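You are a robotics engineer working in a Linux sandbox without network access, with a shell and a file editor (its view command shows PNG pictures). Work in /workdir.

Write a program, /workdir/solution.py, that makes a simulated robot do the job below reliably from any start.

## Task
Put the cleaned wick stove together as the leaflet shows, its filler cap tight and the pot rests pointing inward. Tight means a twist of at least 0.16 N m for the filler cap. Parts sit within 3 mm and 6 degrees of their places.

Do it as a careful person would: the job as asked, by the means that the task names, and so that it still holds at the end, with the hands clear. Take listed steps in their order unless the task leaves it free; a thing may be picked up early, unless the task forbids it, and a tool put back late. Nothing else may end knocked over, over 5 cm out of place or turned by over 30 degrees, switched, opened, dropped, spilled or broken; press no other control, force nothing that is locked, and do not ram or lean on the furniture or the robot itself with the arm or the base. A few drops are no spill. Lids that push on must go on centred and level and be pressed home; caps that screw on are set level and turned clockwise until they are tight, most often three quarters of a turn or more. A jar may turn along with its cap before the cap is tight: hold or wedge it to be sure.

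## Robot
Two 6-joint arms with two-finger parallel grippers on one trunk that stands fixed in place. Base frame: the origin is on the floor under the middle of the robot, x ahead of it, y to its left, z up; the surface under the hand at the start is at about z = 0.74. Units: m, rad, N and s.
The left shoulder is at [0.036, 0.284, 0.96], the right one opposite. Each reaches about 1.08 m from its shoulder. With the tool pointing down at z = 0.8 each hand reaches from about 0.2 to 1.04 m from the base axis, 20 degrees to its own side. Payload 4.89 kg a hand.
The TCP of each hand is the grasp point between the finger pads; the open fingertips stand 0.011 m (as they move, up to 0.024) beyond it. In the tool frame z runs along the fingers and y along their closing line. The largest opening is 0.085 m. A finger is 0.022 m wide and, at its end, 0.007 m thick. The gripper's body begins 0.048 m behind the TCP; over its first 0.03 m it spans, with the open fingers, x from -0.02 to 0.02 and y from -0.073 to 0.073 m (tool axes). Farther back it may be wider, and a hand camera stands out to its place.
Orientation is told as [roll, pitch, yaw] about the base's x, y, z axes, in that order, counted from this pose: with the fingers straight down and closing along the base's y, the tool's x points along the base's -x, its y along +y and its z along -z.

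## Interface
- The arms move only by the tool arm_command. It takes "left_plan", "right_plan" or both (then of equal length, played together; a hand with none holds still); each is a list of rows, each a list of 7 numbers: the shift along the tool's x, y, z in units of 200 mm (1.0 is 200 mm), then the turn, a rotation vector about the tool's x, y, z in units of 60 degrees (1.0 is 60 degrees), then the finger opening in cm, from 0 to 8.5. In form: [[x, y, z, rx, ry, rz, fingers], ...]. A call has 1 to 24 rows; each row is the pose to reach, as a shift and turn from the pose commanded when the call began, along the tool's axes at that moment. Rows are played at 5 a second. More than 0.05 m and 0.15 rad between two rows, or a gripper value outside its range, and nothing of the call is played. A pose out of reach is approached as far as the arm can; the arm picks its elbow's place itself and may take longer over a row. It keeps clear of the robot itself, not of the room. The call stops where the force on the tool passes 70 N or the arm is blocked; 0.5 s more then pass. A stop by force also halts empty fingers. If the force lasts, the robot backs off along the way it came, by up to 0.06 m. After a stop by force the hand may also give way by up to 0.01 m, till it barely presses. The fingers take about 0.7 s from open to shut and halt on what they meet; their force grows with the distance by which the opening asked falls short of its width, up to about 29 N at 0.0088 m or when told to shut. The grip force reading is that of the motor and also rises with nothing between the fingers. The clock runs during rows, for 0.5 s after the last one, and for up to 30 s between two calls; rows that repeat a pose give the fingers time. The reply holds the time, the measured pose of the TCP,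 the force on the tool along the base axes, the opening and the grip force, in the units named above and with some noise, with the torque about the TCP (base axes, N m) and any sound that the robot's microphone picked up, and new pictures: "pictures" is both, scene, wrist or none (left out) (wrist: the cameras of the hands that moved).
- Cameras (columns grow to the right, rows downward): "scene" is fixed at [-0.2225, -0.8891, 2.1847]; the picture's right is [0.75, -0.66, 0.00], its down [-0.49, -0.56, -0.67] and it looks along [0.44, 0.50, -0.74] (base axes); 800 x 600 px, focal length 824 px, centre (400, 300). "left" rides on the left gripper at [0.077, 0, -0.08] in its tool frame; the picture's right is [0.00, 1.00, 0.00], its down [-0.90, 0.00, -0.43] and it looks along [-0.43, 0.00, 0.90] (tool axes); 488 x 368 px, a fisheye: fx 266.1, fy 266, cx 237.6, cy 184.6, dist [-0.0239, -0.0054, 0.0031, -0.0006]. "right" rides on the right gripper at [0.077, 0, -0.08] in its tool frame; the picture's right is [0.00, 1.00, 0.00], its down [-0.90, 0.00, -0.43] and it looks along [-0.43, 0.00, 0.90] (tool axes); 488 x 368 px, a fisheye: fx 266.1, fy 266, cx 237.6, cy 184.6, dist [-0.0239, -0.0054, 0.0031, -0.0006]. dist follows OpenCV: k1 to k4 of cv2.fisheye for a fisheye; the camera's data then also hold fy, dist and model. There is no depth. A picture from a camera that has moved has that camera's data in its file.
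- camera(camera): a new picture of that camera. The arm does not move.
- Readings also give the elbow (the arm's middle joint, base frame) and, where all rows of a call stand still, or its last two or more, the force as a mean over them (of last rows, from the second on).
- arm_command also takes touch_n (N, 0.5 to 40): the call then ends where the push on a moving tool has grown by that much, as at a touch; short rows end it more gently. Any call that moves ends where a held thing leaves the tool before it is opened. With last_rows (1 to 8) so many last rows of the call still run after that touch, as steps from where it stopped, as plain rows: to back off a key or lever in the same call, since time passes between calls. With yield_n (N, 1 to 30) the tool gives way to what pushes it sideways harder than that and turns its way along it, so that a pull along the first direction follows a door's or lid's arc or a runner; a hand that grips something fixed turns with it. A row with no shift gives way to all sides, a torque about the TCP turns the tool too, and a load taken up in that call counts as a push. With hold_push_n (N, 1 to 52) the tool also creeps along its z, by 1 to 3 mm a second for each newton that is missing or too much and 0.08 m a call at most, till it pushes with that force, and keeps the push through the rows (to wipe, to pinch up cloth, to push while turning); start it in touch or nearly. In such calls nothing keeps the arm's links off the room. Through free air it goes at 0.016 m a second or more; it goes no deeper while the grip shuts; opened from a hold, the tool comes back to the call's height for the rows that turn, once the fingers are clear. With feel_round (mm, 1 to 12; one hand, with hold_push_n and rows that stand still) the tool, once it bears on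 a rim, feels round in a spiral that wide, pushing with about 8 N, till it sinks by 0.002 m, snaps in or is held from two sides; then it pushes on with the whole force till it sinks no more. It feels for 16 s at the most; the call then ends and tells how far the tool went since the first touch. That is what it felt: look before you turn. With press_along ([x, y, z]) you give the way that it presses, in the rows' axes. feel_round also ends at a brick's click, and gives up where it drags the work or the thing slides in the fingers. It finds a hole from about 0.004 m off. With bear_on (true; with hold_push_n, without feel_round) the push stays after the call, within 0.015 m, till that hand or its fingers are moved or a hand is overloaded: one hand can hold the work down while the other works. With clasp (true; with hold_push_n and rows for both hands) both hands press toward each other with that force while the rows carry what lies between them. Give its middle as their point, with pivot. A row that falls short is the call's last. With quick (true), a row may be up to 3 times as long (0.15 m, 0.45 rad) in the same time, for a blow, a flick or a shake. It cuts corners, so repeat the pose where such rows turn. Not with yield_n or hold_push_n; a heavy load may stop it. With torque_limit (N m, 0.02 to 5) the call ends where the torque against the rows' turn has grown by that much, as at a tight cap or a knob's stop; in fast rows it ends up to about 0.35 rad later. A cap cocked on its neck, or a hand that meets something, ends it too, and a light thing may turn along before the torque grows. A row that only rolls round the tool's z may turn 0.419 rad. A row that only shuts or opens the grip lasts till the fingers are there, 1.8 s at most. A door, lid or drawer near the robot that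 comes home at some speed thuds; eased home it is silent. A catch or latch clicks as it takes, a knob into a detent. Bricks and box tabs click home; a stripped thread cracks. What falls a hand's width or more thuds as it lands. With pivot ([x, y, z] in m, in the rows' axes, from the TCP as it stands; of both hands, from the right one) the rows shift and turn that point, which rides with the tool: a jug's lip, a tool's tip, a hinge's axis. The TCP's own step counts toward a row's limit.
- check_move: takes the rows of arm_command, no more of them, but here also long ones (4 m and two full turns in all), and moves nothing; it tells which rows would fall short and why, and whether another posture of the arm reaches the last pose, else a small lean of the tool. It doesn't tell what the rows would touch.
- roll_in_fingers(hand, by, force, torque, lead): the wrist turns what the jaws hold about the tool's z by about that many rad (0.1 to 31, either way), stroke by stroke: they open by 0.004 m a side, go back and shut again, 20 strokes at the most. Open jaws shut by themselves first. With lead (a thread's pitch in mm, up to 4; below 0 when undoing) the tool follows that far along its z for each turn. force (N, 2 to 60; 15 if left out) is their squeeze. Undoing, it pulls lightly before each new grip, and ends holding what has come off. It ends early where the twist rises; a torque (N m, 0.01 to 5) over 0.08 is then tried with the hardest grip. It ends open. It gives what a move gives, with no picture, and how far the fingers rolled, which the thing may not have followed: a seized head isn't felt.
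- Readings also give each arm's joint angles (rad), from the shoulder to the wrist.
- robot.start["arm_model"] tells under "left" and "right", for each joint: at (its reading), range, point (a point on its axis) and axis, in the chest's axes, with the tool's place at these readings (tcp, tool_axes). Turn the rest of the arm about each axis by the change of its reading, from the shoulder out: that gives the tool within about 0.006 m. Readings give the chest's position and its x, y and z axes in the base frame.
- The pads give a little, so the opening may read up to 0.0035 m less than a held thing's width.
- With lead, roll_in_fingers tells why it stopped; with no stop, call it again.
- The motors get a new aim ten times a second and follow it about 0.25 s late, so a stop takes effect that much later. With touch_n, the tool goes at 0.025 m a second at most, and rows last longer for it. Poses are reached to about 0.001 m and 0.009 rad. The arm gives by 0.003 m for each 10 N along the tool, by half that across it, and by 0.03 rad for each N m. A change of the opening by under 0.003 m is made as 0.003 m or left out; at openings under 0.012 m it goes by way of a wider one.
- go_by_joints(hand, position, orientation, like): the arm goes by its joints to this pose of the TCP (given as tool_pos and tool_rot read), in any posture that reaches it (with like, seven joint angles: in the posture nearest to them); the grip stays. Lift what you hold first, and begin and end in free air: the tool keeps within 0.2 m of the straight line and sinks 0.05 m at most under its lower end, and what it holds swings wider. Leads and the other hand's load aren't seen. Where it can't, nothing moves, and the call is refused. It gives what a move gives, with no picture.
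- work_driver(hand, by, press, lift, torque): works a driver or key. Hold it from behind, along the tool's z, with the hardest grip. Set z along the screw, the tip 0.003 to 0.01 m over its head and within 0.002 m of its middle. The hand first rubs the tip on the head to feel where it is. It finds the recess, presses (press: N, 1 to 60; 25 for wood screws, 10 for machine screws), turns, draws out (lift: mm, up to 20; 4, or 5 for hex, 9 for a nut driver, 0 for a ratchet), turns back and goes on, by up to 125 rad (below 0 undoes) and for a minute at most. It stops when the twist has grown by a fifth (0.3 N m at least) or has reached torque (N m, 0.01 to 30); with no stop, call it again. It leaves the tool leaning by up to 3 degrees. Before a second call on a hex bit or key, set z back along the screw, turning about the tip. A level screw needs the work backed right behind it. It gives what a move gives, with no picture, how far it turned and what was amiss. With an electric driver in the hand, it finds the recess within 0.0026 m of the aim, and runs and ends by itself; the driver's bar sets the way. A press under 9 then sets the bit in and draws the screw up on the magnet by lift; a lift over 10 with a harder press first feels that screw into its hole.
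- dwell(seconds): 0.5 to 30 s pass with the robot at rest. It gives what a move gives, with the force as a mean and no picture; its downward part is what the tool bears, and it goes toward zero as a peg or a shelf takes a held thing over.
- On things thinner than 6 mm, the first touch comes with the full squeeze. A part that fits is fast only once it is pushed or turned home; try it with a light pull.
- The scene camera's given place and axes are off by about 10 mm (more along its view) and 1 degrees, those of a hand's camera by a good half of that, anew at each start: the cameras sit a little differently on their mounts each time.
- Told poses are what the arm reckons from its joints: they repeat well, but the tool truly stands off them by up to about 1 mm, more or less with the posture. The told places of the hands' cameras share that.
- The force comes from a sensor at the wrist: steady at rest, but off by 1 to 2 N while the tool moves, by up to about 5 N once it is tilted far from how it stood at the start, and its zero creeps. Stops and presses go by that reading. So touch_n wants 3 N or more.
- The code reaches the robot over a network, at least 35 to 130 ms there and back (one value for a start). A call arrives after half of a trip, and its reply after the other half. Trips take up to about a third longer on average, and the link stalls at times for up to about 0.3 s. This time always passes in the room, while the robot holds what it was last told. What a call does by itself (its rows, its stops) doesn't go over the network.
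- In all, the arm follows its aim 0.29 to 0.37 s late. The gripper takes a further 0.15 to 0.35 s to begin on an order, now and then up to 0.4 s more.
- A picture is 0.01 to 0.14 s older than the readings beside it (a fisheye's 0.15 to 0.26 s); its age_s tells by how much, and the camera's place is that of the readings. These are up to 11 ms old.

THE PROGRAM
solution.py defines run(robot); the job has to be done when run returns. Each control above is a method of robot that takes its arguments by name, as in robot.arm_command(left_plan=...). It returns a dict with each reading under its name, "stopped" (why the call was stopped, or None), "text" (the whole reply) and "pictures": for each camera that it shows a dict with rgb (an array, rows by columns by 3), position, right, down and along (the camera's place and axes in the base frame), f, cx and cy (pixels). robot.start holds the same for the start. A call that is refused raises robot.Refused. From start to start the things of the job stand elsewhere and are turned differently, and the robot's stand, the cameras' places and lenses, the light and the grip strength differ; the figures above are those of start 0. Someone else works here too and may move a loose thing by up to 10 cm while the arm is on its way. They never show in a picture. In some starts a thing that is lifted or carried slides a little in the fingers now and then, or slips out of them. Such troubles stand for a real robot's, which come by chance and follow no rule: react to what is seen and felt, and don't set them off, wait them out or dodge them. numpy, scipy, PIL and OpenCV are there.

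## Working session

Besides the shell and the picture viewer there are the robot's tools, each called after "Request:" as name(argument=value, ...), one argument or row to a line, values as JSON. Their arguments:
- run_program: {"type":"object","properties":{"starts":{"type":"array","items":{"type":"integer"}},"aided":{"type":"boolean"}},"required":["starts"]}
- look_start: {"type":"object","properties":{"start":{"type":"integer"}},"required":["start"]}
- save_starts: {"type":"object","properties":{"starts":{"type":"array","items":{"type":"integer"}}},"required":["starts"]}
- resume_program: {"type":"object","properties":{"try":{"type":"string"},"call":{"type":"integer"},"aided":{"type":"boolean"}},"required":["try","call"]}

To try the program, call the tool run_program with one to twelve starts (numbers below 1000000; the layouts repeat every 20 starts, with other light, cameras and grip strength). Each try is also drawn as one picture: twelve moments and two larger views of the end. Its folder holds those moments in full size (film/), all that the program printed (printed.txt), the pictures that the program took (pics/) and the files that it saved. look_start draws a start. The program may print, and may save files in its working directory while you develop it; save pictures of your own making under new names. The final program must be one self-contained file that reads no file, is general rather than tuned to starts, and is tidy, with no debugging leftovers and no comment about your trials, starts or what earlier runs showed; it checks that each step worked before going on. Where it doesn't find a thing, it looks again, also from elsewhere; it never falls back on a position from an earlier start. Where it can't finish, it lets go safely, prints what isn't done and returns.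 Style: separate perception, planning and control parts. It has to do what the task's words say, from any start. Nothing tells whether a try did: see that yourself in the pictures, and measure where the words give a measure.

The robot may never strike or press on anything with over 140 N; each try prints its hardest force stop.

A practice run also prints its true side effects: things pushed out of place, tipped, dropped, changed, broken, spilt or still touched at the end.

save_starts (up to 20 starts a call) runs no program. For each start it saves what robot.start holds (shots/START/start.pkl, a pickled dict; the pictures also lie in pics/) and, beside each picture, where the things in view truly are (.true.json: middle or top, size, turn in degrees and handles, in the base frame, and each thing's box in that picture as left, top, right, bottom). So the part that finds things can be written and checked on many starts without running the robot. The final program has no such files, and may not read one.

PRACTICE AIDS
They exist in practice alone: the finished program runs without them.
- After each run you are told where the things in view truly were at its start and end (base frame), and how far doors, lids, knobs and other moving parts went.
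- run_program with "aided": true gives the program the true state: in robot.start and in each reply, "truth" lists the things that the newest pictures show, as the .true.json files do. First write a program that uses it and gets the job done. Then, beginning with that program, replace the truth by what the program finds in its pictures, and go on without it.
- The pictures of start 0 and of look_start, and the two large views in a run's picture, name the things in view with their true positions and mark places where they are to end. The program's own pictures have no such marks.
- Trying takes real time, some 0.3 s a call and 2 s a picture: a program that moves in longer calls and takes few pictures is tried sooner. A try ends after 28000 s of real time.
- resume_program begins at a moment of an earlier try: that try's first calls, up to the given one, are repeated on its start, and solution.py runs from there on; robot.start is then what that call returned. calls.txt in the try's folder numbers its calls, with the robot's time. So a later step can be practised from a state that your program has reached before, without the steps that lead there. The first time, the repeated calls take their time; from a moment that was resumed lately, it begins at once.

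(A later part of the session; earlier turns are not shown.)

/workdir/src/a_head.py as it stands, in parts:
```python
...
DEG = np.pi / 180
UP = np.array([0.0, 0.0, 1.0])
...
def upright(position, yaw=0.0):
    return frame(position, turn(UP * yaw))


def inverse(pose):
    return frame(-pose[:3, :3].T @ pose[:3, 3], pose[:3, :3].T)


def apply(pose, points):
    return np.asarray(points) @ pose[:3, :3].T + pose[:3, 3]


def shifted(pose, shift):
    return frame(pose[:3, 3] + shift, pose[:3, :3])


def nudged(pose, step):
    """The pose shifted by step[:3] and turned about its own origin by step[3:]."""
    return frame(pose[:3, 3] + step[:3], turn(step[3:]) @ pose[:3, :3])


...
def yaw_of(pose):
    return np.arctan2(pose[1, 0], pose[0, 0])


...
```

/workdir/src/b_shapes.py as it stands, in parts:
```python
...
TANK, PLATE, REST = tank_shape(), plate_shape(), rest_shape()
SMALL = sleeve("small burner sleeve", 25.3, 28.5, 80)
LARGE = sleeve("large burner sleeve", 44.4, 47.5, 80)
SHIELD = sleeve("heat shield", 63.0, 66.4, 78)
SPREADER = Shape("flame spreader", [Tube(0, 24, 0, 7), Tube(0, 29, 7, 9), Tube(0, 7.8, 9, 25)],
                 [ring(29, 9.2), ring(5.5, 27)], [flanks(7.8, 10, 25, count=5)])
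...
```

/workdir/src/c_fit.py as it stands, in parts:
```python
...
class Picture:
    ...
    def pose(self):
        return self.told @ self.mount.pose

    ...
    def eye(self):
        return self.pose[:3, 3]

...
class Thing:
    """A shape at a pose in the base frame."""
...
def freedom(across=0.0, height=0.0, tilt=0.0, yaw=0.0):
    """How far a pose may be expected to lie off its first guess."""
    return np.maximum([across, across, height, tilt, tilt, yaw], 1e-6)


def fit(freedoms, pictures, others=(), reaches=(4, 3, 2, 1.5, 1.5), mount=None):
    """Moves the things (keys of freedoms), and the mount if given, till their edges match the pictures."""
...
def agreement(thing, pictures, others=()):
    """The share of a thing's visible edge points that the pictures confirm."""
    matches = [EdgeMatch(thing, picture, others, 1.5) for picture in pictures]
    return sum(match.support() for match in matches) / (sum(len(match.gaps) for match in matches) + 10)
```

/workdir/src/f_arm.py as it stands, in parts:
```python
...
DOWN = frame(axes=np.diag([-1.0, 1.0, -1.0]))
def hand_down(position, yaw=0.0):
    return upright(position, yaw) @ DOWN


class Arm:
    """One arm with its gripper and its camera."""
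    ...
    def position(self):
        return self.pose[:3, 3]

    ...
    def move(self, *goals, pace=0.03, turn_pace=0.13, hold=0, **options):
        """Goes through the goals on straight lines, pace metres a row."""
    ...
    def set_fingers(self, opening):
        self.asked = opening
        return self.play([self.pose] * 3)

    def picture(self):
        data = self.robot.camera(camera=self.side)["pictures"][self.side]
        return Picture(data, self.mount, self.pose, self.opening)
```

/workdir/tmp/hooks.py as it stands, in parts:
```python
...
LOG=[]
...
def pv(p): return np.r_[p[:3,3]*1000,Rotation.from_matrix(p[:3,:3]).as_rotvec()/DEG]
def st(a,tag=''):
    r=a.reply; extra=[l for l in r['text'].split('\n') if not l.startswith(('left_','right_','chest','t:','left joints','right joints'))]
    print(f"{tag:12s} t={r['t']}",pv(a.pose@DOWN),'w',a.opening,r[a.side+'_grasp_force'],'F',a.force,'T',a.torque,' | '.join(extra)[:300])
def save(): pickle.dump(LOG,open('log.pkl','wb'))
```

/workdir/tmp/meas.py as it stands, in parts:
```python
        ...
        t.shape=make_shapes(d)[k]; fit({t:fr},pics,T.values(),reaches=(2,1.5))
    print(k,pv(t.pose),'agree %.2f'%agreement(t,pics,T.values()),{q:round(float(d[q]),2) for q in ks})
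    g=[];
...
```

```bash
cd /workdir; ls; ls src tmp runs; cat src/a_head.py src/b_shapes.py
```

```text
pics
runs
shots
solution.py
src
start0
tmp
runs:
002_start1
003_start3
004_start3
005_start3
006_start3
007_start3
008_start3

src:
a_head.py
b_shapes.py
c_fit.py
f_arm.py

tmp:
a.png
b.png
ba.py
base.py
c.png
dev.py
e1.py
geo.py
hooks.py
meas.py
meas2.py
mk.sh
mount3L.npy
sheet.py
sheet0.png
sheet1.png
show.py
"""Assembles the wick stove in the leaflet's order with the two hand cameras as the only eyes."""
import itertools

import cv2
import numpy as np
from scipy.spatial.transform import Rotation

MM = 0.001
DEG = np.pi / 180
UP = np.array([0.0, 0.0, 1.0])


# ======================================================================================
# Geometry
# ======================================================================================

def frame(position=(0, 0, 0), axes=np.eye(3)):
    pose = np.eye(4)
    pose[:3, :3], pose[:3, 3] = axes, position
    return pose


def turn(vector):
    return Rotation.from_rotvec(np.array(vector, float)).as_matrix()


def turn_between(start, goal):
    """Rotation vector, in the base's axes, that takes one pose's axes to another's."""
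    return Rotation.from_matrix(goal[:3, :3] @ start[:3, :3].T).as_rotvec()


def upright(position, yaw=0.0):
    return frame(position, turn(UP * yaw))


def inverse(pose):
    return frame(-pose[:3, :3].T @ pose[:3, 3], pose[:3, :3].T)


def apply(pose, points):
    return np.asarray(points) @ pose[:3, :3].T + pose[:3, 3]


def shifted(pose, shift):
    return frame(pose[:3, 3] + shift, pose[:3, :3])


def nudged(pose, step):
    """The pose shifted by step[:3] and turned about its own origin by step[3:]."""
    return frame(pose[:3, 3] + step[:3], turn(step[3:]) @ pose[:3, :3])


def offset(start, goal):
    return np.r_[goal[:3, 3] - start[:3, 3], turn_between(start, goal)]


def yaw_of(pose):
    return np.arctan2(pose[1, 0], pose[0, 0])


def tilt_of(pose):
    return np.arccos(np.clip(pose[2, 2], -1, 1))


def heading(angle):
    angle = np.asarray(angle, float)
    return np.stack([np.cos(angle), np.sin(angle), np.zeros_like(angle)], -1)


def wrapped(angle, period=2 * np.pi):
    return (angle + period / 2) % period - period / 2


def unit(vectors):
    return vectors / (np.linalg.norm(vectors, axis=-1, keepdims=True) + 1e-12)


def span(low, high, start, step):
    """Where along the lines start + t * step a coordinate lies between low and high."""
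    step = np.where(np.abs(step) < 1e-9, 1e-9, step)
    a, b = (low - start) / step, (high - start) / step
    return np.minimum(a, b), np.maximum(a, b)


class Tube:
    """An upright hollow or solid cylinder; sizes in mm."""

    def __init__(self, inner, outer, bottom, top, at=(0, 0)):
        self.inner, self.outer, self.bottom, self.top = (v * MM for v in (inner, outer, bottom, top))
        self.at = np.array(at[:2]) * MM

    def _within(self, radius, start, step):
        start, step = start[:, :2] - self.at, step[:, :2]
        square = (step ** 2).sum(1) + 1e-12
        middle = -(start * step).sum(1) / square
        half = middle ** 2 - ((start ** 2).sum(1) - radius ** 2) / square
        half = np.where(half > 0, np.sqrt(np.abs(half)), -1e3)
        return middle - half, middle + half

    def cuts(self, start, step, margin):
        """Which of the segments from start to start + step pass through the body."""
        enter, leave = span(self.bottom - margin, self.top + margin, start[:, 2], step[:, 2])
        near, far = self._within(self.outer + margin, start, step)
        enter, leave = np.maximum(np.maximum(enter, near), 0), np.minimum(np.minimum(leave, far), 1)
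        if not self.inner:
            return enter < leave
        near, far = self._within(self.inner - margin, start, step)
        return (enter < leave) & ~((near <= enter) & (leave <= far))

    def distance(self, points):
        radius = np.linalg.norm(points[:, :2] - self.at, axis=1)
        across = np.maximum(radius - self.outer, self.inner - radius if self.inner else -1)
        along = np.maximum(points[:, 2] - self.top, self.bottom - points[:, 2])
        return np.hypot(np.maximum(across, 0), np.maximum(along, 0)) + np.minimum(np.maximum(across, along), 0)


class Box:
    """A box between two corners; sizes in mm."""

    def __init__(self, corner, opposite):
        self.low, self.high = np.minimum(corner, opposite) * MM, np.maximum(corner, opposite) * MM

    def cuts(self, start, step, margin):
        enter, leave = span(self.low - margin, self.high + margin, start, step)
        return np.maximum(enter.max(1), 0) < np.minimum(leave.min(1), 1)

    def distance(self, points):
        outside = np.maximum(self.low - points, points - self.high)
        return np.linalg.norm(np.maximum(outside, 0), axis=1) + np.minimum(outside.max(1), 0)


# ======================================================================================
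# The parts and the hand
# ======================================================================================

def ring(radius, height, at=(0, 0), count=None):
    """Points and tangents of a level circle; sizes in mm."""
    count = count or int(np.clip(2.2 * radius, 14, 110))
    angles = (np.arange(count) + 0.5) * 2 * np.pi / count
    return (heading(angles) * radius + [at[0], at[1], height]) * MM, heading(angles + np.pi / 2)


def line(start, end, pitch=2.5):
    """Points and tangents of a straight edge, short of its corners; sizes in mm."""
    start, end = np.array(start, float), np.array(end, float)
    count = max(int(np.linalg.norm(end - start) / pitch), 2)
    points = np.linspace(start, end, count + 2)[1:-1]
    return points * MM, np.tile(unit(end - start), (count, 1))


def flanks(radius, bottom, top, at=(0, 0), count=8):
    """Points on the axis of an upright cylinder and its radius: its outline depends on the eye."""
    axis = np.linspace([at[0], at[1], bottom], [at[0], at[1], top], count + 2)[1:-1]
    return np.c_[axis, np.full(count, radius)] * MM


class Shape:
    """A rigid thing: the bodies that fill it and the edges that a camera can see on it."""

    def __init__(self, name, bodies, edges, cylinders=()):
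        self.name, self.bodies = name, bodies
        self.points = np.vstack([points for points, _ in edges])
        self.tangents = np.vstack([tangents for _, tangents in edges])
        self.cylinders = np.vstack(cylinders) if cylinders else np.zeros((0, 4))
        self.groups = np.concatenate([np.full(len(p), i) for i, (p, _) in enumerate(edges)] + 2 * [np.full(len(c), len(edges) + i) for i, c in enumerate(cylinders)])

    def edges(self, eye):
        """Points and tangents of all edges as seen from eye, in the shape's own frame."""
        axis, radius = self.cylinders[:, :3], self.cylinders[:, 3]
        to_eye = eye - axis
        bearing = np.arctan2(to_eye[:, 1], to_eye[:, 0])
        spread = np.arccos(np.minimum(radius / (np.hypot(to_eye[:, 0], to_eye[:, 1]) + 1e-9), 1))
        sides = [axis + radius[:, None] * heading(bearing + sign * spread) for sign in (-1, 1)]
        return np.vstack([self.points] + sides), np.vstack([self.tangents, np.tile(UP, (2 * len(axis), 1))])

    def hides(self, points, eye, margin):
        step = eye - points
        start = points + unit(step) * MM
        return np.any([body.cuts(start, step, margin) for body in self.bodies], axis=0)

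    def distance(self, points):
        return np.min([body.distance(points) for body in self.bodies], axis=0)


def sleeve(name, inner, outer, height):
    return Shape(name, [Tube(inner, outer, 0, height)],
                 [ring(outer, height), ring(inner, height), ring(outer, 0), ring(inner, 0)],
                 [flanks(outer, 0, height, count=14)])


def tank_shape():
    bodies = [Tube(0, 121, 0, 58), Tube(0, 68.8, 107, 109.5), Tube(0, 22, 109, 118.5),
              Tube(39.5, 42, 109, 116), Tube(57.5, 61, 109, 116), Tube(0, 12.4, 58, 84, NECK)]
    edges = [ring(69.1, 109.6), ring(21.9, 118.9), ring(57.2, 116.8), ring(39.4, 116.6), ring(10.1, 84.2, NECK, 36)]
    cylinders = [flanks(12.5, 62, 82, NECK, 6)]
    for at in POSTS:
        bodies += [Tube(0, 5.8, 58, 189, at), Tube(0, 8.8, 189, 192, at), Tube(0, 3.3, 192, 205, at)]
        edges.append(ring(8.9, 191.8, at, 24))
        cylinders.append(flanks(5.85, 62, 186, at, 20))
    return Shape("stove tank", bodies, edges, cylinders)


def plate_shape():
    bodies = [Tube(52, 98, 0, 1), Tube(95.6, 99.2, 0, 13.7)]
    edges = [ring(51.5, 0.8), ring(99.4, 13.8), ring(95.5, 13.8)]
    for at in POSTS:
        bodies.append(Tube(4.2, 10.6, 0, 6.7, at))
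        edges += [ring(10.7, 6.8, at, 24), ring(4.1, 6.8, at)]
    return Shape("top plate", bodies, edges + [ring(1.6, 16, at, 10) for at in PEGS],
                 [flanks(3, 3, 13, at, 3) for at in PEGS])


def rest_shape():
    """The origin lies under the middle between the two holes; the nose points along -x."""
    end, side, top, tip, cheek = 18.4, 6.9, 26, -42.2, 5
    edges = [line((end, -side, z), (end, side, z)) for z in (0, top)]
    edges += [line((tip, -cheek, z), (tip, cheek, z)) for z in (top - 4, top)]
    edges += [line((-end, -side, 0), (-end, side, 0)), ring(3.7, top, (-10.5, 0)), ring(3.7, top, (10.5, 0))]
    for y, nose in ((-side, -cheek), (side, cheek)):
        edges += [line((-end, y, z), (end, y, z)) for z in (0, top)]
        edges += [line((x, y, 0), (x, y, top)) for x in (-end, end)]
        edges += [line((tip, nose, top), (-end, nose, top)), line((tip, nose, top - 4), (-end, nose, top - 13))]
    return Shape("pot rest", [Box((-end, -side, 0), (end, side, top)), Box((tip, -cheek, 22), (-end, cheek, top)),
                              Box((-30, -cheek, 17.5), (-end, cheek, top))], edges)


NECK = (-100.9, 0)
POSTS = [108 * heading(angle * DEG) for angle in (0, 120, 240)]
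PEGS = [radius * heading(angle * DEG) for angle in (60, 180, 300) for radius in (63, 84)]
TANK, PLATE, REST = tank_shape(), plate_shape(), rest_shape()
SMALL = sleeve("small burner sleeve", 25.3, 28.5, 80)
LARGE = sleeve("large burner sleeve", 44.4, 47.5, 80)
SHIELD = sleeve("heat shield", 63.0, 66.4, 78)
SPREADER = Shape("flame spreader", [Tube(0, 24, 0, 7), Tube(0, 29, 7, 9), Tube(0, 7.8, 9, 25)],
                 [ring(29, 9.2), ring(5.5, 27)], [flanks(7.8, 10, 25, count=5)])
CAP = Shape("filler cap", [Tube(0, 17, 0, 14), Tube(0, 15, 14, 16)],
            [ring(15, 16.3), ring(17.2, 0)], [flanks(17.2, 0, 14, count=5)])


def finger_reach(opening):
    """How far the fingertips stand beyond the TCP."""
    return np.interp(opening, [0, 0.015, 0.03, 0.06, 0.085], [0.0215, 0.0215, 0.0205, 0.0165, 0.0085])


def hand_bodies(opening):
    """Boxes that enclose the fingers and the gripper, in the tool frame."""
    half, tip = opening / 2 / MM, finger_reach(opening) / MM
    bodies = [Box((-19, -73, -85), (19, 73, tip - 62))]
    for side in (-1, 1):
        bodies += [Box((-11, side * half, tip - 38), (11, side * (half + 7), tip)),
                   Box((-8, side * half, tip - 38), (8, side * (half + 13), tip - 6)),
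                   Box((-19, side * (half - 3), tip - 62), (19, side * (half + 36), tip - 37))]
    return bodies
```

```bash
cd /workdir; cat src/c_fit.py src/f_arm.py; cat tmp/mk.sh tmp/hooks.py tmp/e1.py tmp/dev.py tmp/show.py
```

```text
# ======================================================================================
# Perception
# ======================================================================================

class Mount:
    """How a hand camera truly sits, relative to the place that the robot tells."""

    def __init__(self):
        self.pose = np.eye(4)


class Picture:
    """A fisheye picture of a hand camera, with the state of that hand."""

    def __init__(self, data, mount, tool, opening):
        self.mount, self.tool, self.opening = mount, tool, opening
        axes = np.column_stack([data["right"], data["down"], data["along"]])
        self.told = frame(data["position"], Rotation.from_matrix(axes).as_matrix())
        self.focal = np.array([data["f"], data.get("fy", data["f"])])
        self.centre = np.array([data["cx"], data["cy"]])
        self.distortion = np.r_[np.asarray(data.get("dist", np.zeros(4)))[::-1], 1.0]
        self.colour = cv2.GaussianBlur(np.asarray(data["rgb"], np.float32) / 255, (0, 0), 0.7)
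        self.size = np.array(self.colour.shape[1::-1])
        self.hand = hand_bodies(opening)

    @property
    def pose(self):
        return self.told @ self.mount.pose

    @property
    def eye(self):
        return self.pose[:3, 3]

    def project(self, points):
        local = apply(inverse(self.pose), points)
        across = np.hypot(local[..., 0], local[..., 1]) + 1e-12
        angle = np.arctan2(across, local[..., 2])
        scale = angle * np.polyval(self.distortion, np.minimum(angle ** 2, 2.0)) / across
        return local[..., :2] * scale[..., None] * self.focal + self.centre

    def shows(self, points):
        """Which points lie within the picture and aren't behind the hand itself."""
        pixels = self.project(points)
        inside = np.all((pixels > 5) & (pixels < self.size - 6), axis=-1)
        inside &= np.linalg.norm((pixels - self.centre) / self.focal, axis=-1) < 0.98
        start = apply(inverse(self.tool), points)
        step = apply(inverse(self.tool), self.eye) - start
        return inside & ~np.any([body.cuts(start, step, 1.5 * MM) for body in self.hand], axis=0)

    def sample(self, pixels, image=None):
        pixels = pixels.astype(np.float32)
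        return cv2.remap(self.colour if image is None else image, pixels[..., 0], pixels[..., 1],
                         cv2.INTER_LINEAR, borderMode=cv2.BORDER_REPLICATE)


class Thing:
    """A shape at a pose in the base frame."""

    def __init__(self, shape, pose):
        self.shape, self.pose = shape, pose

    @property
    def position(self):
        return self.pose[:3, 3]

    def hides(self, points, eye, margin):
        back = inverse(self.pose)
        return self.shape.hides(apply(back, points), apply(back, eye), margin)

    def distance(self, points):
        return self.shape.distance(apply(inverse(self.pose), points))


class EdgeMatch:
    """The visible edge points of a thing in a picture, each paired with a nearby image edge."""

    STEP = 0.5
    FAINT = 0.012

    def __init__(self, thing, picture, others, reach):
        points, tangents = thing.shape.edges(apply(inverse(thing.pose), picture.eye))
        points, tangents = apply(thing.pose, points), tangents @ thing.pose[:3, :3].T
        seen = picture.shows(points) & ~thing.hides(points, picture.eye, -0.3 * MM)
        seen &= np.abs((unit(points - picture.eye) * tangents).sum(1)) < 0.96
        for other in others:
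            if other is not thing:
                seen &= ~other.hides(points, picture.eye, 1.0 * MM)
        self.seen = seen
        self.points = points[seen]
        self.pixels = picture.project(self.points)
        along = unit(picture.project(self.points + tangents[seen] * 1e-4) - self.pixels)
        self.normals = along[:, ::-1] * [1, -1]
        self.gaps, self.weights = np.zeros(0), np.zeros(0)
        if len(self.points):
            self._search(picture, along, reach)

    def _search(self, picture, along, reach):
        places = np.arange(-np.ceil(reach) - 1.5, np.ceil(reach) + 1.6, self.STEP)
        probes = self.pixels[:, None] + places[:, None] * self.normals[:, None]
        before, middle, after = (picture.sample(probes + k * along[:, None]) for k in (-1.5, 0, 1.5))
        profile = (before + middle + after) / 3
        slope = np.linalg.norm(profile[:, 3:] - profile[:, :-3], axis=2) / (3 * self.STEP)
        sideways = np.linalg.norm(after - before, axis=2) / 3
        places = (places[3:] + places[:-3])[1:-1] / 2
        low, peak, high = slope[:, :-2], slope[:, 1:-1], slope[:, 2:]
        strength = np.maximum(peak - sideways[:, 2:-3], 0) * ((peak >= low) & (peak > high))
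        strength = strength ** 2 / (strength ** 2 + self.FAINT ** 2) * (strength / 0.1 + 1e-9) ** 0.2
        best = np.argmax(strength * np.exp(-(places / reach) ** 2), axis=1)
        rows = np.arange(len(best))
        low, peak, high = low[rows, best], peak[rows, best], high[rows, best]
        self.gaps = places[best] + self.STEP * np.clip((high - low) / (4 * peak - 2 * low - 2 * high + 1e-9), -1, 1)
        self.weights = np.minimum(strength[rows, best], 1)

    def support(self):
        """How many of the points have an image edge just where they should."""
        return float(np.sum(self.weights * np.exp(-(self.gaps / 1.2) ** 2)))

    def slopes(self, picture):
        """Pixels across the edge for each metre that a point moves along the base's axes."""
        moved = picture.project(self.points[:, None] + np.eye(3) * 1e-5) - self.pixels[:, None]
        return (moved * self.normals[:, None]).sum(2) / 1e-5


def freedom(across=0.0, height=0.0, tilt=0.0, yaw=0.0):
    """How far a pose may be expected to lie off its first guess."""
    return np.maximum([across, across, height, tilt, tilt, yaw], 1e-6)


def fit(freedoms, pictures, others=(), reaches=(4, 3, 2, 1.5, 1.5), mount=None):
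    """Moves the things (keys of freedoms), and the mount if given, till their edges match the pictures."""
    things = list(freedoms)
    scene = things + [other for other in others if other not in freedoms]
    guesses = [thing.pose for thing in things]
    spreads = np.concatenate([freedoms[thing] for thing in things] + [[6 * MM] * 3 + [0.7 * DEG] * 3] * bool(mount))
    for reach in reaches:
        rows, gaps, weights = [], [], []
        for (index, thing), picture in itertools.product(enumerate(things), pictures):
            match = EdgeMatch(thing, picture, scene, reach)
            slopes = match.slopes(picture)
            row = np.zeros((len(slopes), len(spreads)))
            row[:, 6 * index:6 * index + 6] = np.c_[slopes, np.cross(match.points - thing.position, slopes)]
            if mount:
                row[:, -6:] = -np.c_[slopes @ picture.told[:3, :3],
                                     np.cross(match.points - picture.eye, slopes) @ picture.told[:3, :3]]
            rows.append(row), gaps.append(match.gaps), weights.append(match.weights)
        rows, gaps, weights = np.vstack(rows) * spreads, np.concatenate(gaps), np.concatenate(weights)
        drift = [offset(guess, thing.pose) for guess, thing in zip(guesses, things)]
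        drift = np.concatenate(drift + ([offset(np.eye(4), mount.pose)] if mount else [])) / spreads
        step = np.zeros(len(spreads))
        for scale in (reach, reach / 2, reach / 3, reach / 3):
            trust = 0.3 * weights / (1 + ((gaps - rows @ step) / scale) ** 2)
            step = np.linalg.solve(rows.T @ (rows * trust[:, None]) + np.eye(len(step)), rows.T @ (trust * gaps) - drift)
        step *= spreads
        for index, thing in enumerate(things):
            thing.pose = nudged(thing.pose, step[6 * index:6 * index + 6])
        if mount:
            mount.pose = nudged(mount.pose, step[-6:])


def agreement(thing, pictures, others=()):
    """The share of a thing's visible edge points that the pictures confirm."""
    matches = [EdgeMatch(thing, picture, others, 1.5) for picture in pictures]
    return sum(match.support() for match in matches) / (sum(len(match.gaps) for match in matches) + 10)


# ======================================================================================
# Control
# ======================================================================================

DOWN = frame(axes=np.diag([-1.0, 1.0, -1.0]))


def hand_down(position, yaw=0.0):
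    return upright(position, yaw) @ DOWN


class Arm:
    """One arm with its gripper and its camera."""

    MAX_ROWS = 24

    def __init__(self, robot, side):
        self.robot, self.side = robot, side
        self.mount = Mount()
        self._read(robot.start)
        self.asked = min(self.opening, 0.085)

    def _read(self, reply):
        self.reply = reply
        axes = Rotation.from_euler("xyz", reply[self.side + "_tool_rot"]).as_matrix()
        self.pose = frame(reply[self.side + "_tool_pos"], axes) @ DOWN
        self.opening = reply[self.side + "_grip_width"]
        self.force = np.array(reply.get(self.side + "_mean force", reply[self.side + "_wrist_force"]))
        self.torque = np.array(reply[self.side + "_ft_torque"])
        self.joints = np.array(reply[self.side + "_joint angles"])
        return reply["stopped"]

    @property
    def position(self):
        return self.pose[:3, 3]

    def _row(self, pose):
        step = offset(np.eye(4), inverse(self.pose) @ pose)
        return [float(v) for v in (*step[:3] / 0.2, *step[3:] / (60 * DEG), self.asked * 100)]

    def play(self, poses, **options):
        """Plays the poses as rows; gives the reason of a stop, or None."""
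        return self._read(self.robot.arm_command(**{self.side + "_plan": [self._row(p) for p in poses]}, **options))

    def move(self, *goals, pace=0.03, turn_pace=0.13, hold=0, **options):
        """Goes through the goals on straight lines, pace metres a row."""
        poses, start = [], self.pose
        for goal in goals:
            step = offset(start, goal)
            count = int(max(np.linalg.norm(step[:3]) / pace, np.linalg.norm(step[3:]) / turn_pace)) + 1
            poses += [nudged(start, step * (k + 1) / count) for k in range(count)]
            start = goal
        poses += [start] * hold
        for first in range(0, len(poses), self.MAX_ROWS):
            stopped = self.play(poses[first:first + self.MAX_ROWS], **options)
            if stopped:
                return stopped
        return None

    def set_fingers(self, opening):
        self.asked = opening
        return self.play([self.pose] * 3)

    def picture(self):
        data = self.robot.camera(camera=self.side)["pictures"][self.side]
        return Picture(data, self.mount, self.pose, self.opening)


#!/bin/bash
cd /workdir; cat src/[a-x]_*.py tmp/hooks.py $1 > solution.py; python3 -c "import ast;ast.parse(open('solution.py').read())"
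import pickle
LOG=[]
_pinit=Picture.__init__
def _pi(self,data,mount,tool,opening):
    _pinit(self,data,mount,tool,opening); self.index=len(LOG)
    LOG.append(dict(data=data,tool=tool,opening=opening,mount=mount.pose.copy(),tag=''))
Picture.__init__=_pi
np.set_printoptions(precision=2,suppress=True,linewidth=160)
def pv(p): return np.r_[p[:3,3]*1000,Rotation.from_matrix(p[:3,:3]).as_rotvec()/DEG]
def st(a,tag=''):
    r=a.reply; extra=[l for l in r['text'].split('\n') if not l.startswith(('left_','right_','chest','t:','left joints','right joints'))]
    print(f"{tag:12s} t={r['t']}",pv(a.pose@DOWN),'w',a.opening,r[a.side+'_grasp_force'],'F',a.force,'T',a.torque,' | '.join(extra)[:300])
def save(): pickle.dump(LOG,open('log.pkl','wb'))
def run(robot):
    try: go(robot)
    finally: save()
def go(robot):
    R=Arm(robot,'right'); R.asked=0
    c=R.position.copy(); total=0; c[:2]=[0.5111,0.0841]; c[2]+=0.002
    z=lambda t: c[2]-0.0019*t/6.283
    for k in range(30):
        y0=yaw_of(R.pose@DOWN)
        s=R.move(nudged(R.pose,np.array([0,0,0,0,0,-35*DEG-y0])),turn_pace=0.1,hold=2,torque_limit=0.12,hold_push_n=3)
        total+=y0-yaw_of(R.pose@DOWN); st(R,f'turn {total:.2f}')
        if s:
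            for j in range(10):
                y0=yaw_of(R.pose@DOWN)
                s=R.move(nudged(R.pose,np.array([0,0,0,0,0,-0.04])),turn_pace=0.021,hold=2)
                total+=y0-yaw_of(R.pose@DOWN); st(R,f'  {total:.2f}')
                if abs(R.torque[2])>0.6 or y0<-0.7: break
            if abs(R.torque[2])>0.6: break
        R.set_fingers(0.041)
        if k<3: st(R,' open')
        R.move(hand_down([c[0],c[1],z(total)],35*DEG),turn_pace=0.3,hold=1)
        if k<3: st(R,' back')
        R.set_fingers(0)
        if k<3: st(R,' shut')
    R.set_fingers(0.042); st(R,'open'); R.move(shifted(R.pose,UP*0.04),hold=2); R.picture()
import os; os.environ['OMP_NUM_THREADS']='1'; os.environ['OPENBLAS_NUM_THREADS']='1'
import sys,glob; sys.path.insert(0,'/workdir/tmp')
from show import *
for _f in sorted(glob.glob('/workdir/src/[a-x]_*.py')): exec(compile(open(_f).read(),_f,'exec'),globals())
np.set_printoptions(precision=2,suppress=True,linewidth=160)
def toolpose(pos,rot): return frame(pos,Rotation.from_euler('xyz',rot).as_matrix()@np.diag([-1.,1,-1]))
def draw(pic,things,k=2,others=(),gam=0.7,crop=None):
    im=cv2.resize(pic.colour,None,fx=k,fy=k,interpolation=cv2.INTER_CUBIC); im=(255*np.clip(im,0,1)**gam).astype(np.uint8); allp=[]
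    for t in things:
        m=EdgeMatch(t,pic,list(things)+list(others),1.5); allp.append(m.pixels)
        for p,g,w in zip(m.pixels,m.gaps,m.weights):
            q=(p+0.5)*k-0.5; good=w>0.4 and abs(g)<1
            cv2.circle(im,(int(q[0]*16),int(q[1]*16)),16,(0,255,0) if good else (255,0,255),-1,cv2.LINE_AA,4)
    if crop and len(allp[0]):
        c=((allp[0].min(0)+allp[0].max(0))/2*k).astype(int); x=int(np.clip(c[0]-crop//2,0,max(0,im.shape[1]-crop))); y=int(np.clip(c[1]-crop//2,0,max(0,im.shape[0]-crop)))
        im=im[y:y+crop,x:x+crop]
    return np.ascontiguousarray(im[::-1,::-1])
def pv(p): return np.r_[p[:3,3]*1000,Rotation.from_matrix(p[:3,:3]).as_rotvec()/DEG]
def logpics(run):
    L=load(glob.glob(f'/workdir/runs/{run:03d}_*/log.pkl')[0]); out=[]
    for e in L:
        M=Mount(); M.pose=e['mount']; p=Picture(e['data'],M,e['tool'],e['opening']); p.rgb=e['data']['rgb']; p.e=e; out.append(p)
    return out
def lab(im,t): im=np.ascontiguousarray(im); cv2.putText(im,str(t),(5,im.shape[0]-8),0,0.6,(255,255,0),2); return im
import pickle,numpy as np,cv2,sys
from PIL import Image
def load(p): return pickle.load(open(p,'rb'))
def up(im,k=2,rot=False,gam=1.0):
    if rot: im=im[::-1,::-1]
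    im=cv2.resize(np.ascontiguousarray(im),None,fx=k,fy=k,interpolation=cv2.INTER_CUBIC)
    if gam!=1: im=(255*(im/255.)**gam).astype(np.uint8)
    return im
def grid(ims,cols,path):
    ims=list(ims)
    h=max(i.shape[0] for i in ims); w=max(i.shape[1] for i in ims)
    ims=[np.pad(i if i.ndim==3 else np.dstack([i]*3),((0,h-i.shape[0]),(0,w-i.shape[1]),(0,0))) for i in ims]
    while len(ims)%cols: ims.append(np.zeros_like(ims[0]))
    Image.fromarray(np.vstack([np.hstack(ims[i:i+cols]) for i in range(0,len(ims),cols)])).save(path)
```

View /workdir/start0/pics/000_scene.png

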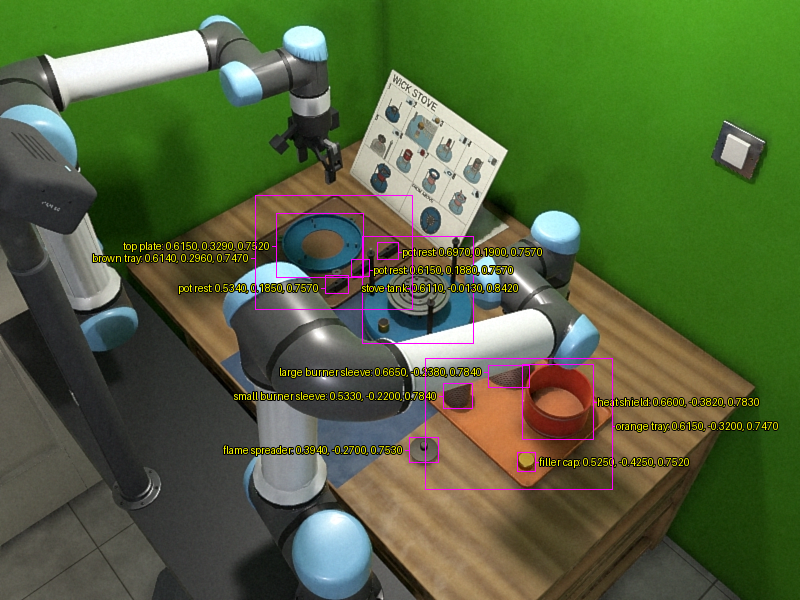

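```bash
cd /workdir; cat shots/3/pics/000_scene.true.json | head -150; tail -5 runs/008_start3/calls.txt; wc -l runs/008_start3/calls.txt; ls runs/008_start3 runs/008_start3/pics | head -30
```

```text
{"time_s": 0.0, "things": [{"name": "stove tank", "centre": [0.612, 0.088, 0.842], "size": [0.246, 0.246, 0.205], "yaw": -88.0, "tilt": 0, "foot_top_z": [0.74, 0.945], "box": [344, 205, 462, 341]}, {"name": "small burner sleeve", "centre": [0.533, -0.12, 0.784], "size": [0.057, 0.057, 0.08], "yaw": 180.0, "tilt": 0, "foot_top_z": [0.744, 0.824], "box": [433, 389, 469, 422]}, {"name": "large burner sleeve", "centre": [0.665, -0.138, 0.784], "size": [0.095, 0.095, 0.08], "yaw": 180.0, "tilt": 0, "foot_top_z": [0.744, 0.824], "box": [490, 338, 554, 401]}, {"name": "flame spreader", "centre": [0.354, -0.147, 0.753], "size": [0.058, 0.058, 0.027], "yaw": 68.0, "tilt": 0, "foot_top_z": [0.74, 0.767], "box": [346, 456, 385, 491]}, {"name": "heat shield", "centre": [0.66, -0.282, 0.783], "size": [0.133, 0.133, 0.078], "yaw": 180.0, "tilt": 0, "foot_top_z": [0.744, 0.822], "box": [533, 376, 629, 478]}, {"name": "top plate", "centre": [0.622, 0.42, 0.752], "size": [0.209, 0.217, 0.016], "yaw": -83.0, "tilt": 0, "foot_top_z": [0.744, 0.76], "box": [263, 168, 367, 246]}, {"name": "pot rest", "centre": [0.533, 0.281, 0.757], "size": [0.06, 0.014, 0.026], "yaw": -1.0, "tilt": 0, "foot_top_z": [0.744, 0.77], "box": [304, 243, 336, 264]}, {"name": "pot rest", "centre": [0.615, 0.279, 0.757], "size": [0.06, 0.014, 0.026], "yaw": -1.0, "tilt": 0, "foot_top_z": [0.744, 0.77], "box": [342, 227, 372, 246]}, {"name": "pot rest", "centre": [0.697, 0.277, 0.757], "size": [0.06, 0.014, 0.026], "yaw": -1.0, "tilt": 0, "foot_top_z": [0.744, 0.77], "box": [379, 214, 398, 232]}, {"name": "filler cap",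 "centre": [0.525, -0.325, 0.752], "size": [0.034, 0.034, 0.016], "yaw": 180.0, "tilt": 0, "foot_top_z": [0.744, 0.76], "box": [516, 490, 541, 515]}, {"name": "orange tray", "centre": [0.615, -0.22, 0.747], "size": [0.3, 0.27, 0.014], "yaw": -90.0, "tilt": 0, "foot_top_z": [0.74, 0.754], "box": [420, 349, 653, 540]}, {"name": "brown tray", "centre": [0.619, 0.387, 0.747], "size": [0.3, 0.27, 0.014], "yaw": -91.0, "tilt": 0, "foot_top_z": [0.74, 0.754], "box": [237, 149, 406, 283]}, {"name": "stove leaflet", "centre": [0.901, 0.338, 0.873], "size": [0.42, 0.193, 0.265], "yaw": -85.0, "tilt": 0, "foot_top_z": [0.74, 1.005], "box": [360, 11, 570, 217]}]}293 484.0 s arm_command
294 485.6 s arm_command
295 487.6 s arm_command
296 489.1 s arm_command
297 489.1 s camera
297 runs/008_start3/calls.txt
runs/008_start3:
calls.txt
film
film.png
log.pkl
pics
printed.txt
solution.py

runs/008_start3/pics:
342_right.json
342_right.png
```

```bash
cd /workdir; cat > tmp/e2.py <<'EOF'
def run(robot):
    try: go(robot)
    finally: save()
def look(R,fr,others=(),tag='',reaches=(6,4,3,2,1.5,1.5)):
    p=R.picture(); LOG[-1]['tag']=tag; fit(fr,[p],others,reaches)
    LOG[-1]['things']=[(t.shape.name,t.pose.copy()) for t in list(fr)+[o for o in others if o not in fr]]
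    for t in fr: print('   ',tag,p.index,t.shape.name,pv(t.pose),'agree %.2f'%agreement(t,[p],list(fr)+list(others)))
    return p
def put(R,tank,part,placed,grip,opening,release,seat,yaw=0):
    """grip: tool pose in part frame"""
    g=lambda: upright(part.position,yaw)@grip
    R.asked=opening
    R.move(hand_down([R.position[0],R.position[1],1.03],yaw_of(R.pose@DOWN)),shifted(g(),UP*(1.03-g()[2,3])),shifted(g(),UP*0.06),hold=2)
    look(R,{part:freedom(0.005,0.0005)},tag='before')
    R.move(shifted(g(),UP*0.035),hold=1); s=R.move(g(),pace=0.005,touch_n=5,hold=2); st(R,'down')
    R.set_fingers(0); st(R,'shut')
    look(R,{part:freedom(0.003,0.001,3*DEG)},tag='gripped')
    hold=inverse(R.pose)@part.pose
    R.move(shifted(R.pose,UP*0.04),pace=0.01,hold=4); st(R,'lifted')
    part.pose=R.pose@hold
    look(R,{part:freedom(0.003,0.002,5*DEG)},tag='lifted'); hold=inverse(R.pose)@part.pose
    tgt=lambda h: upright(apply(tank.pose,[0,0,seat+h]),yaw_of(part.pose))@inverse(hold)
    high=tgt(0.125)
    R.move(shifted(R.pose,UP*(high[2,3]-R.position[2])),high,hold=2); part.pose=R.pose@hold
    look(R,{part:freedom(0.003,0.002,5*DEG),tank:freedom(0.003,0.001,0,2*DEG)},placed,tag='high'); hold=inverse(R.pose)@part.pose
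    for h in HOVERS[part.shape.name]:
        R.move(tgt(h),pace=0.015,hold=2); part.pose=R.pose@hold; st(R,'hover')
        look(R,{part:freedom(0.002,0.001,2*DEG),tank:freedom(0.002,0.001,0,1*DEG)},placed,tag='hover'); hold=inverse(R.pose)@part.pose
    R.move(tgt(h),hold=2)
    s=R.move(tgt(-0.004),pace=0.002,touch_n=4,hold=0); st(R,'set'); part.pose=R.pose@hold; print('  in tank frame',pv(inverse(tank.pose)@part.pose))
    look(R,{part:freedom(0.002,0.002,2*DEG),tank:freedom(0.002,0.001,0,1*DEG)},placed,tag='set')
    R.set_fingers(release); st(R,'open')
    R.move(shifted(R.pose,UP*0.05),pace=0.008,hold=2); st(R,'up')
    look(R,{part:freedom(0.002,0.002,2*DEG),tank:freedom(0.002,0.001,0,1*DEG)},placed,tag='after'); print('  in tank frame',pv(inverse(tank.pose)@part.pose))
    placed.append(part)
HOVERS={SMALL.name:[0.02],LARGE.name:[0.09,0.02],SPREADER.name:[0.015],SHIELD.name:[0.09,0.02]}
def go(robot):
    R=Arm(robot,'right'); R.mount.pose=nudged(np.eye(4),np.array([2.45,-4.69,1.25,0.95,-5.98,2.74])*1e-3)
    tank=Thing(TANK,upright([0.612,0.0874,0.7405],1.8*DEG)); placed=[]
    small=Thing(SMALL,upright([0.533,-0.12,0.7445])); large=Thing(LARGE,upright([0.665,-0.138,0.7445]))
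    shield=Thing(SHIELD,upright([0.66,-0.282,0.7445])); spr=Thing(SPREADER,upright([0.354,-0.147,0.7405]))
    R.move(shifted(R.pose,[-0.05,0,0.1]))
    put(R,tank,small,placed,hand_down([0,0,0.072]),0.078,0.068,0.1095)
    put(R,tank,large,placed,hand_down([0,0.0453,0.080+0.0215-0.014]),0.024,0.012,0.1095)
    put(R,tank,spr,placed,hand_down([0,0,0.012+0.0215]),0.04,0.03,0.1095+0.080-0.007)
    put(R,tank,shield,placed,hand_down([0,-0.0642,0.078+0.0215-0.014]),0.024,0.012,0.1095)
EOF
tmp/mk.sh tmp/e2.py
```

```text
(no output)
```

Request:
resume_program(
  try="008_start3",
  call=296,
)

```text
start 3: the program ran to its end; ended at 607 s after 77 calls; force stops 0; side effects: none; picture: runs/009_start3/film.png
truly, at the start (base frame, m): stove tank middle [0.612, 0.088, 0.842], turned -88.0 degrees; small burner sleeve middle [0.533, -0.12, 0.784], turned 180.0 degrees; large burner sleeve middle [0.665, -0.138, 0.784], turned 180.0 degrees; flame spreader middle [0.354, -0.147, 0.753], turned 68.0 degrees; heat shield middle [0.66, -0.282, 0.783], turned 180.0 degrees; top plate middle [0.622, 0.42, 0.752], turned -83.0 degrees; pot rest middle [0.533, 0.281, 0.757], turned -1.0 degrees; pot rest middle [0.615, 0.279, 0.757], turned -1.0 degrees; pot rest middle [0.697, 0.277, 0.757], turned -1.0 degrees; filler cap middle [0.525, -0.325, 0.752], turned 180.0 degrees; orange tray middle [0.615, -0.22, 0.747], turned -90.0 degrees; brown tray middle [0.619, 0.387, 0.747], turned -91.0 degrees; stove leaflet middle [0.901, 0.338, 0.873], turned -85.0 degrees
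truly, at the end (base frame, m): stove tank middle [0.612, 0.088, 0.842], turned -89.0 degrees; small burner sleeve middle [0.612, 0.087, 0.89], turned -179.0 degrees; large burner sleeve middle [0.612, 0.09, 0.89], turned -177.0 degrees; flame spreader middle [0.613, 0.088, 0.936], turned 62.0 degrees; heat shield middle [0.613, 0.088, 0.889], turned 179.0 degrees; top plate middle [0.622, 0.42, 0.752], turned -83.0 degrees; pot rest middle [0.533, 0.281, 0.757], turned -1.0 degrees; pot rest middle [0.615, 0.279, 0.757], turned -1.0 degrees; pot rest middle [0.697, 0.277, 0.757], turned -1.0 degrees; filler cap middle [0.511, 0.086, 0.82], turned 180.0 degrees; orange tray middle [0.615, -0.22, 0.747], turned -90.0 degrees; brown tray middle [0.619, 0.387, 0.747], turned -91.0 degrees
53  -0.13] agree 0.44
    after 21 stove tank [611.55  87.61 740.5   -0.    -0.     1.1 ] agree 0.60
  in tank frame [  0.38   0.21 184.5    0.2    0.53  -1.23]
    before 22 heat shield [ 659.77 -282.21  744.5    -0.     -0.      0.  ] agree 0.67
down         t=585.1 [ 660.4  -346.5   829.5     0.11    0.11   -0.23] w 0.0244 0.0 F [-0.22  0.23  0.06] T [ 0.   -0.12  0.  ] 
shut         t=586.9 [ 660.3  -346.5   829.5     0.      0.11   -0.11] w 0.0043 33.1 F [-0.53  0.34  0.31] T [-0.06 -0.14  0.03] 
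    gripped 23 heat shield [ 660.78 -282.4   745.01   -0.04    0.05   -0.  ] agree 0.66
lifted       t=589.4 [ 659.8  -346.9   869.6    -0.29    0.12   -0.17] w 0.0043 33.4 F [ 0.05 -0.12 -1.96] T [-0.07 -0.02 -0.04] 
    lifted 24 heat shield [ 660.51 -283.3   784.35   -0.47    0.06   -0.06] agree 0.74
    high 25 heat shield [611.07  87.6  975.24  -0.32  -0.06  -0.11] agree 0.67
    high 25 stove tank [612.14  87.88 740.58  -0.    -0.     1.02] agree 0.56
hover        t=596.3 [ 611.5    23.   1024.5     0.63    0.11   -0.23] w 0.0043 33.1 F [-0.03  0.67 -1.44] T [-0.22 -0.03  0.  ] 
    hover 26 heat shield [612.18  87.72 940.48   0.12   0.05  -0.11] agree 0.63
    hover 26 stove tank [611.8   87.62 740.63  -0.    -0.     1.06] agree 0.55
hover        t=598.4 [611.1   22.9  954.5    0.63   0.11  -0.23] w 0.0043 33.2 F [ 0.04  0.59 -1.46] T [-0.18 -0.08 -0.01] 
    hover 27 heat shield [611.39  87.36 870.46  -0.03   0.23  -0.12] agree 0.64
    hover 27 stove tank [611.76  87.64 740.41  -0.    -0.     1.21] agree 0.59
set          t=602.8 [611.7   23.5  936.     0.63  -0.29  -0.23] w 0.0043 33.3 F [0.4 0.4 0.2] T [-0.11  0.08 -0.03] stopped in row 13 (right hand): the force on the tool changed by as much as was asked; the commanded pose now lies on the row's line, as far along as the tool got
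  in tank frame [  0.82   0.3  111.55  -0.03  -0.17  -1.32]
    set 28 heat shield [612.64  87.38 851.92  -0.19  -0.44  -0.12] agree 0.66
    set 28 stove tank [611.45  87.66 740.43  -0.    -0.     1.24] agree 0.55
open         t=604.3 [611.7   23.   936.2    0.63  -0.29  -0.23] w 0.0116 0.1 F [ 0.21 -1.44  1.1 ] T [-0.09  0.01 -0.03] 
up           t=606.8 [611.1   24.1  986.1    0.63  -0.29  -0.23] w 0.012 0.0 F [ 0.32  0.17 -0.49] T [-0.04  0.05 -0.02] 
    after 29 heat shield [612.29  87.36 851.01  -0.39  -0.06  -0.11] agree 0.71
    after 29 stove tank [611.41  87.8  740.53  -0.    -0.     1.13] agree 0.58
  in tank frame [  0.87  -0.45 110.48  -0.39  -0.06  -1.24]
```

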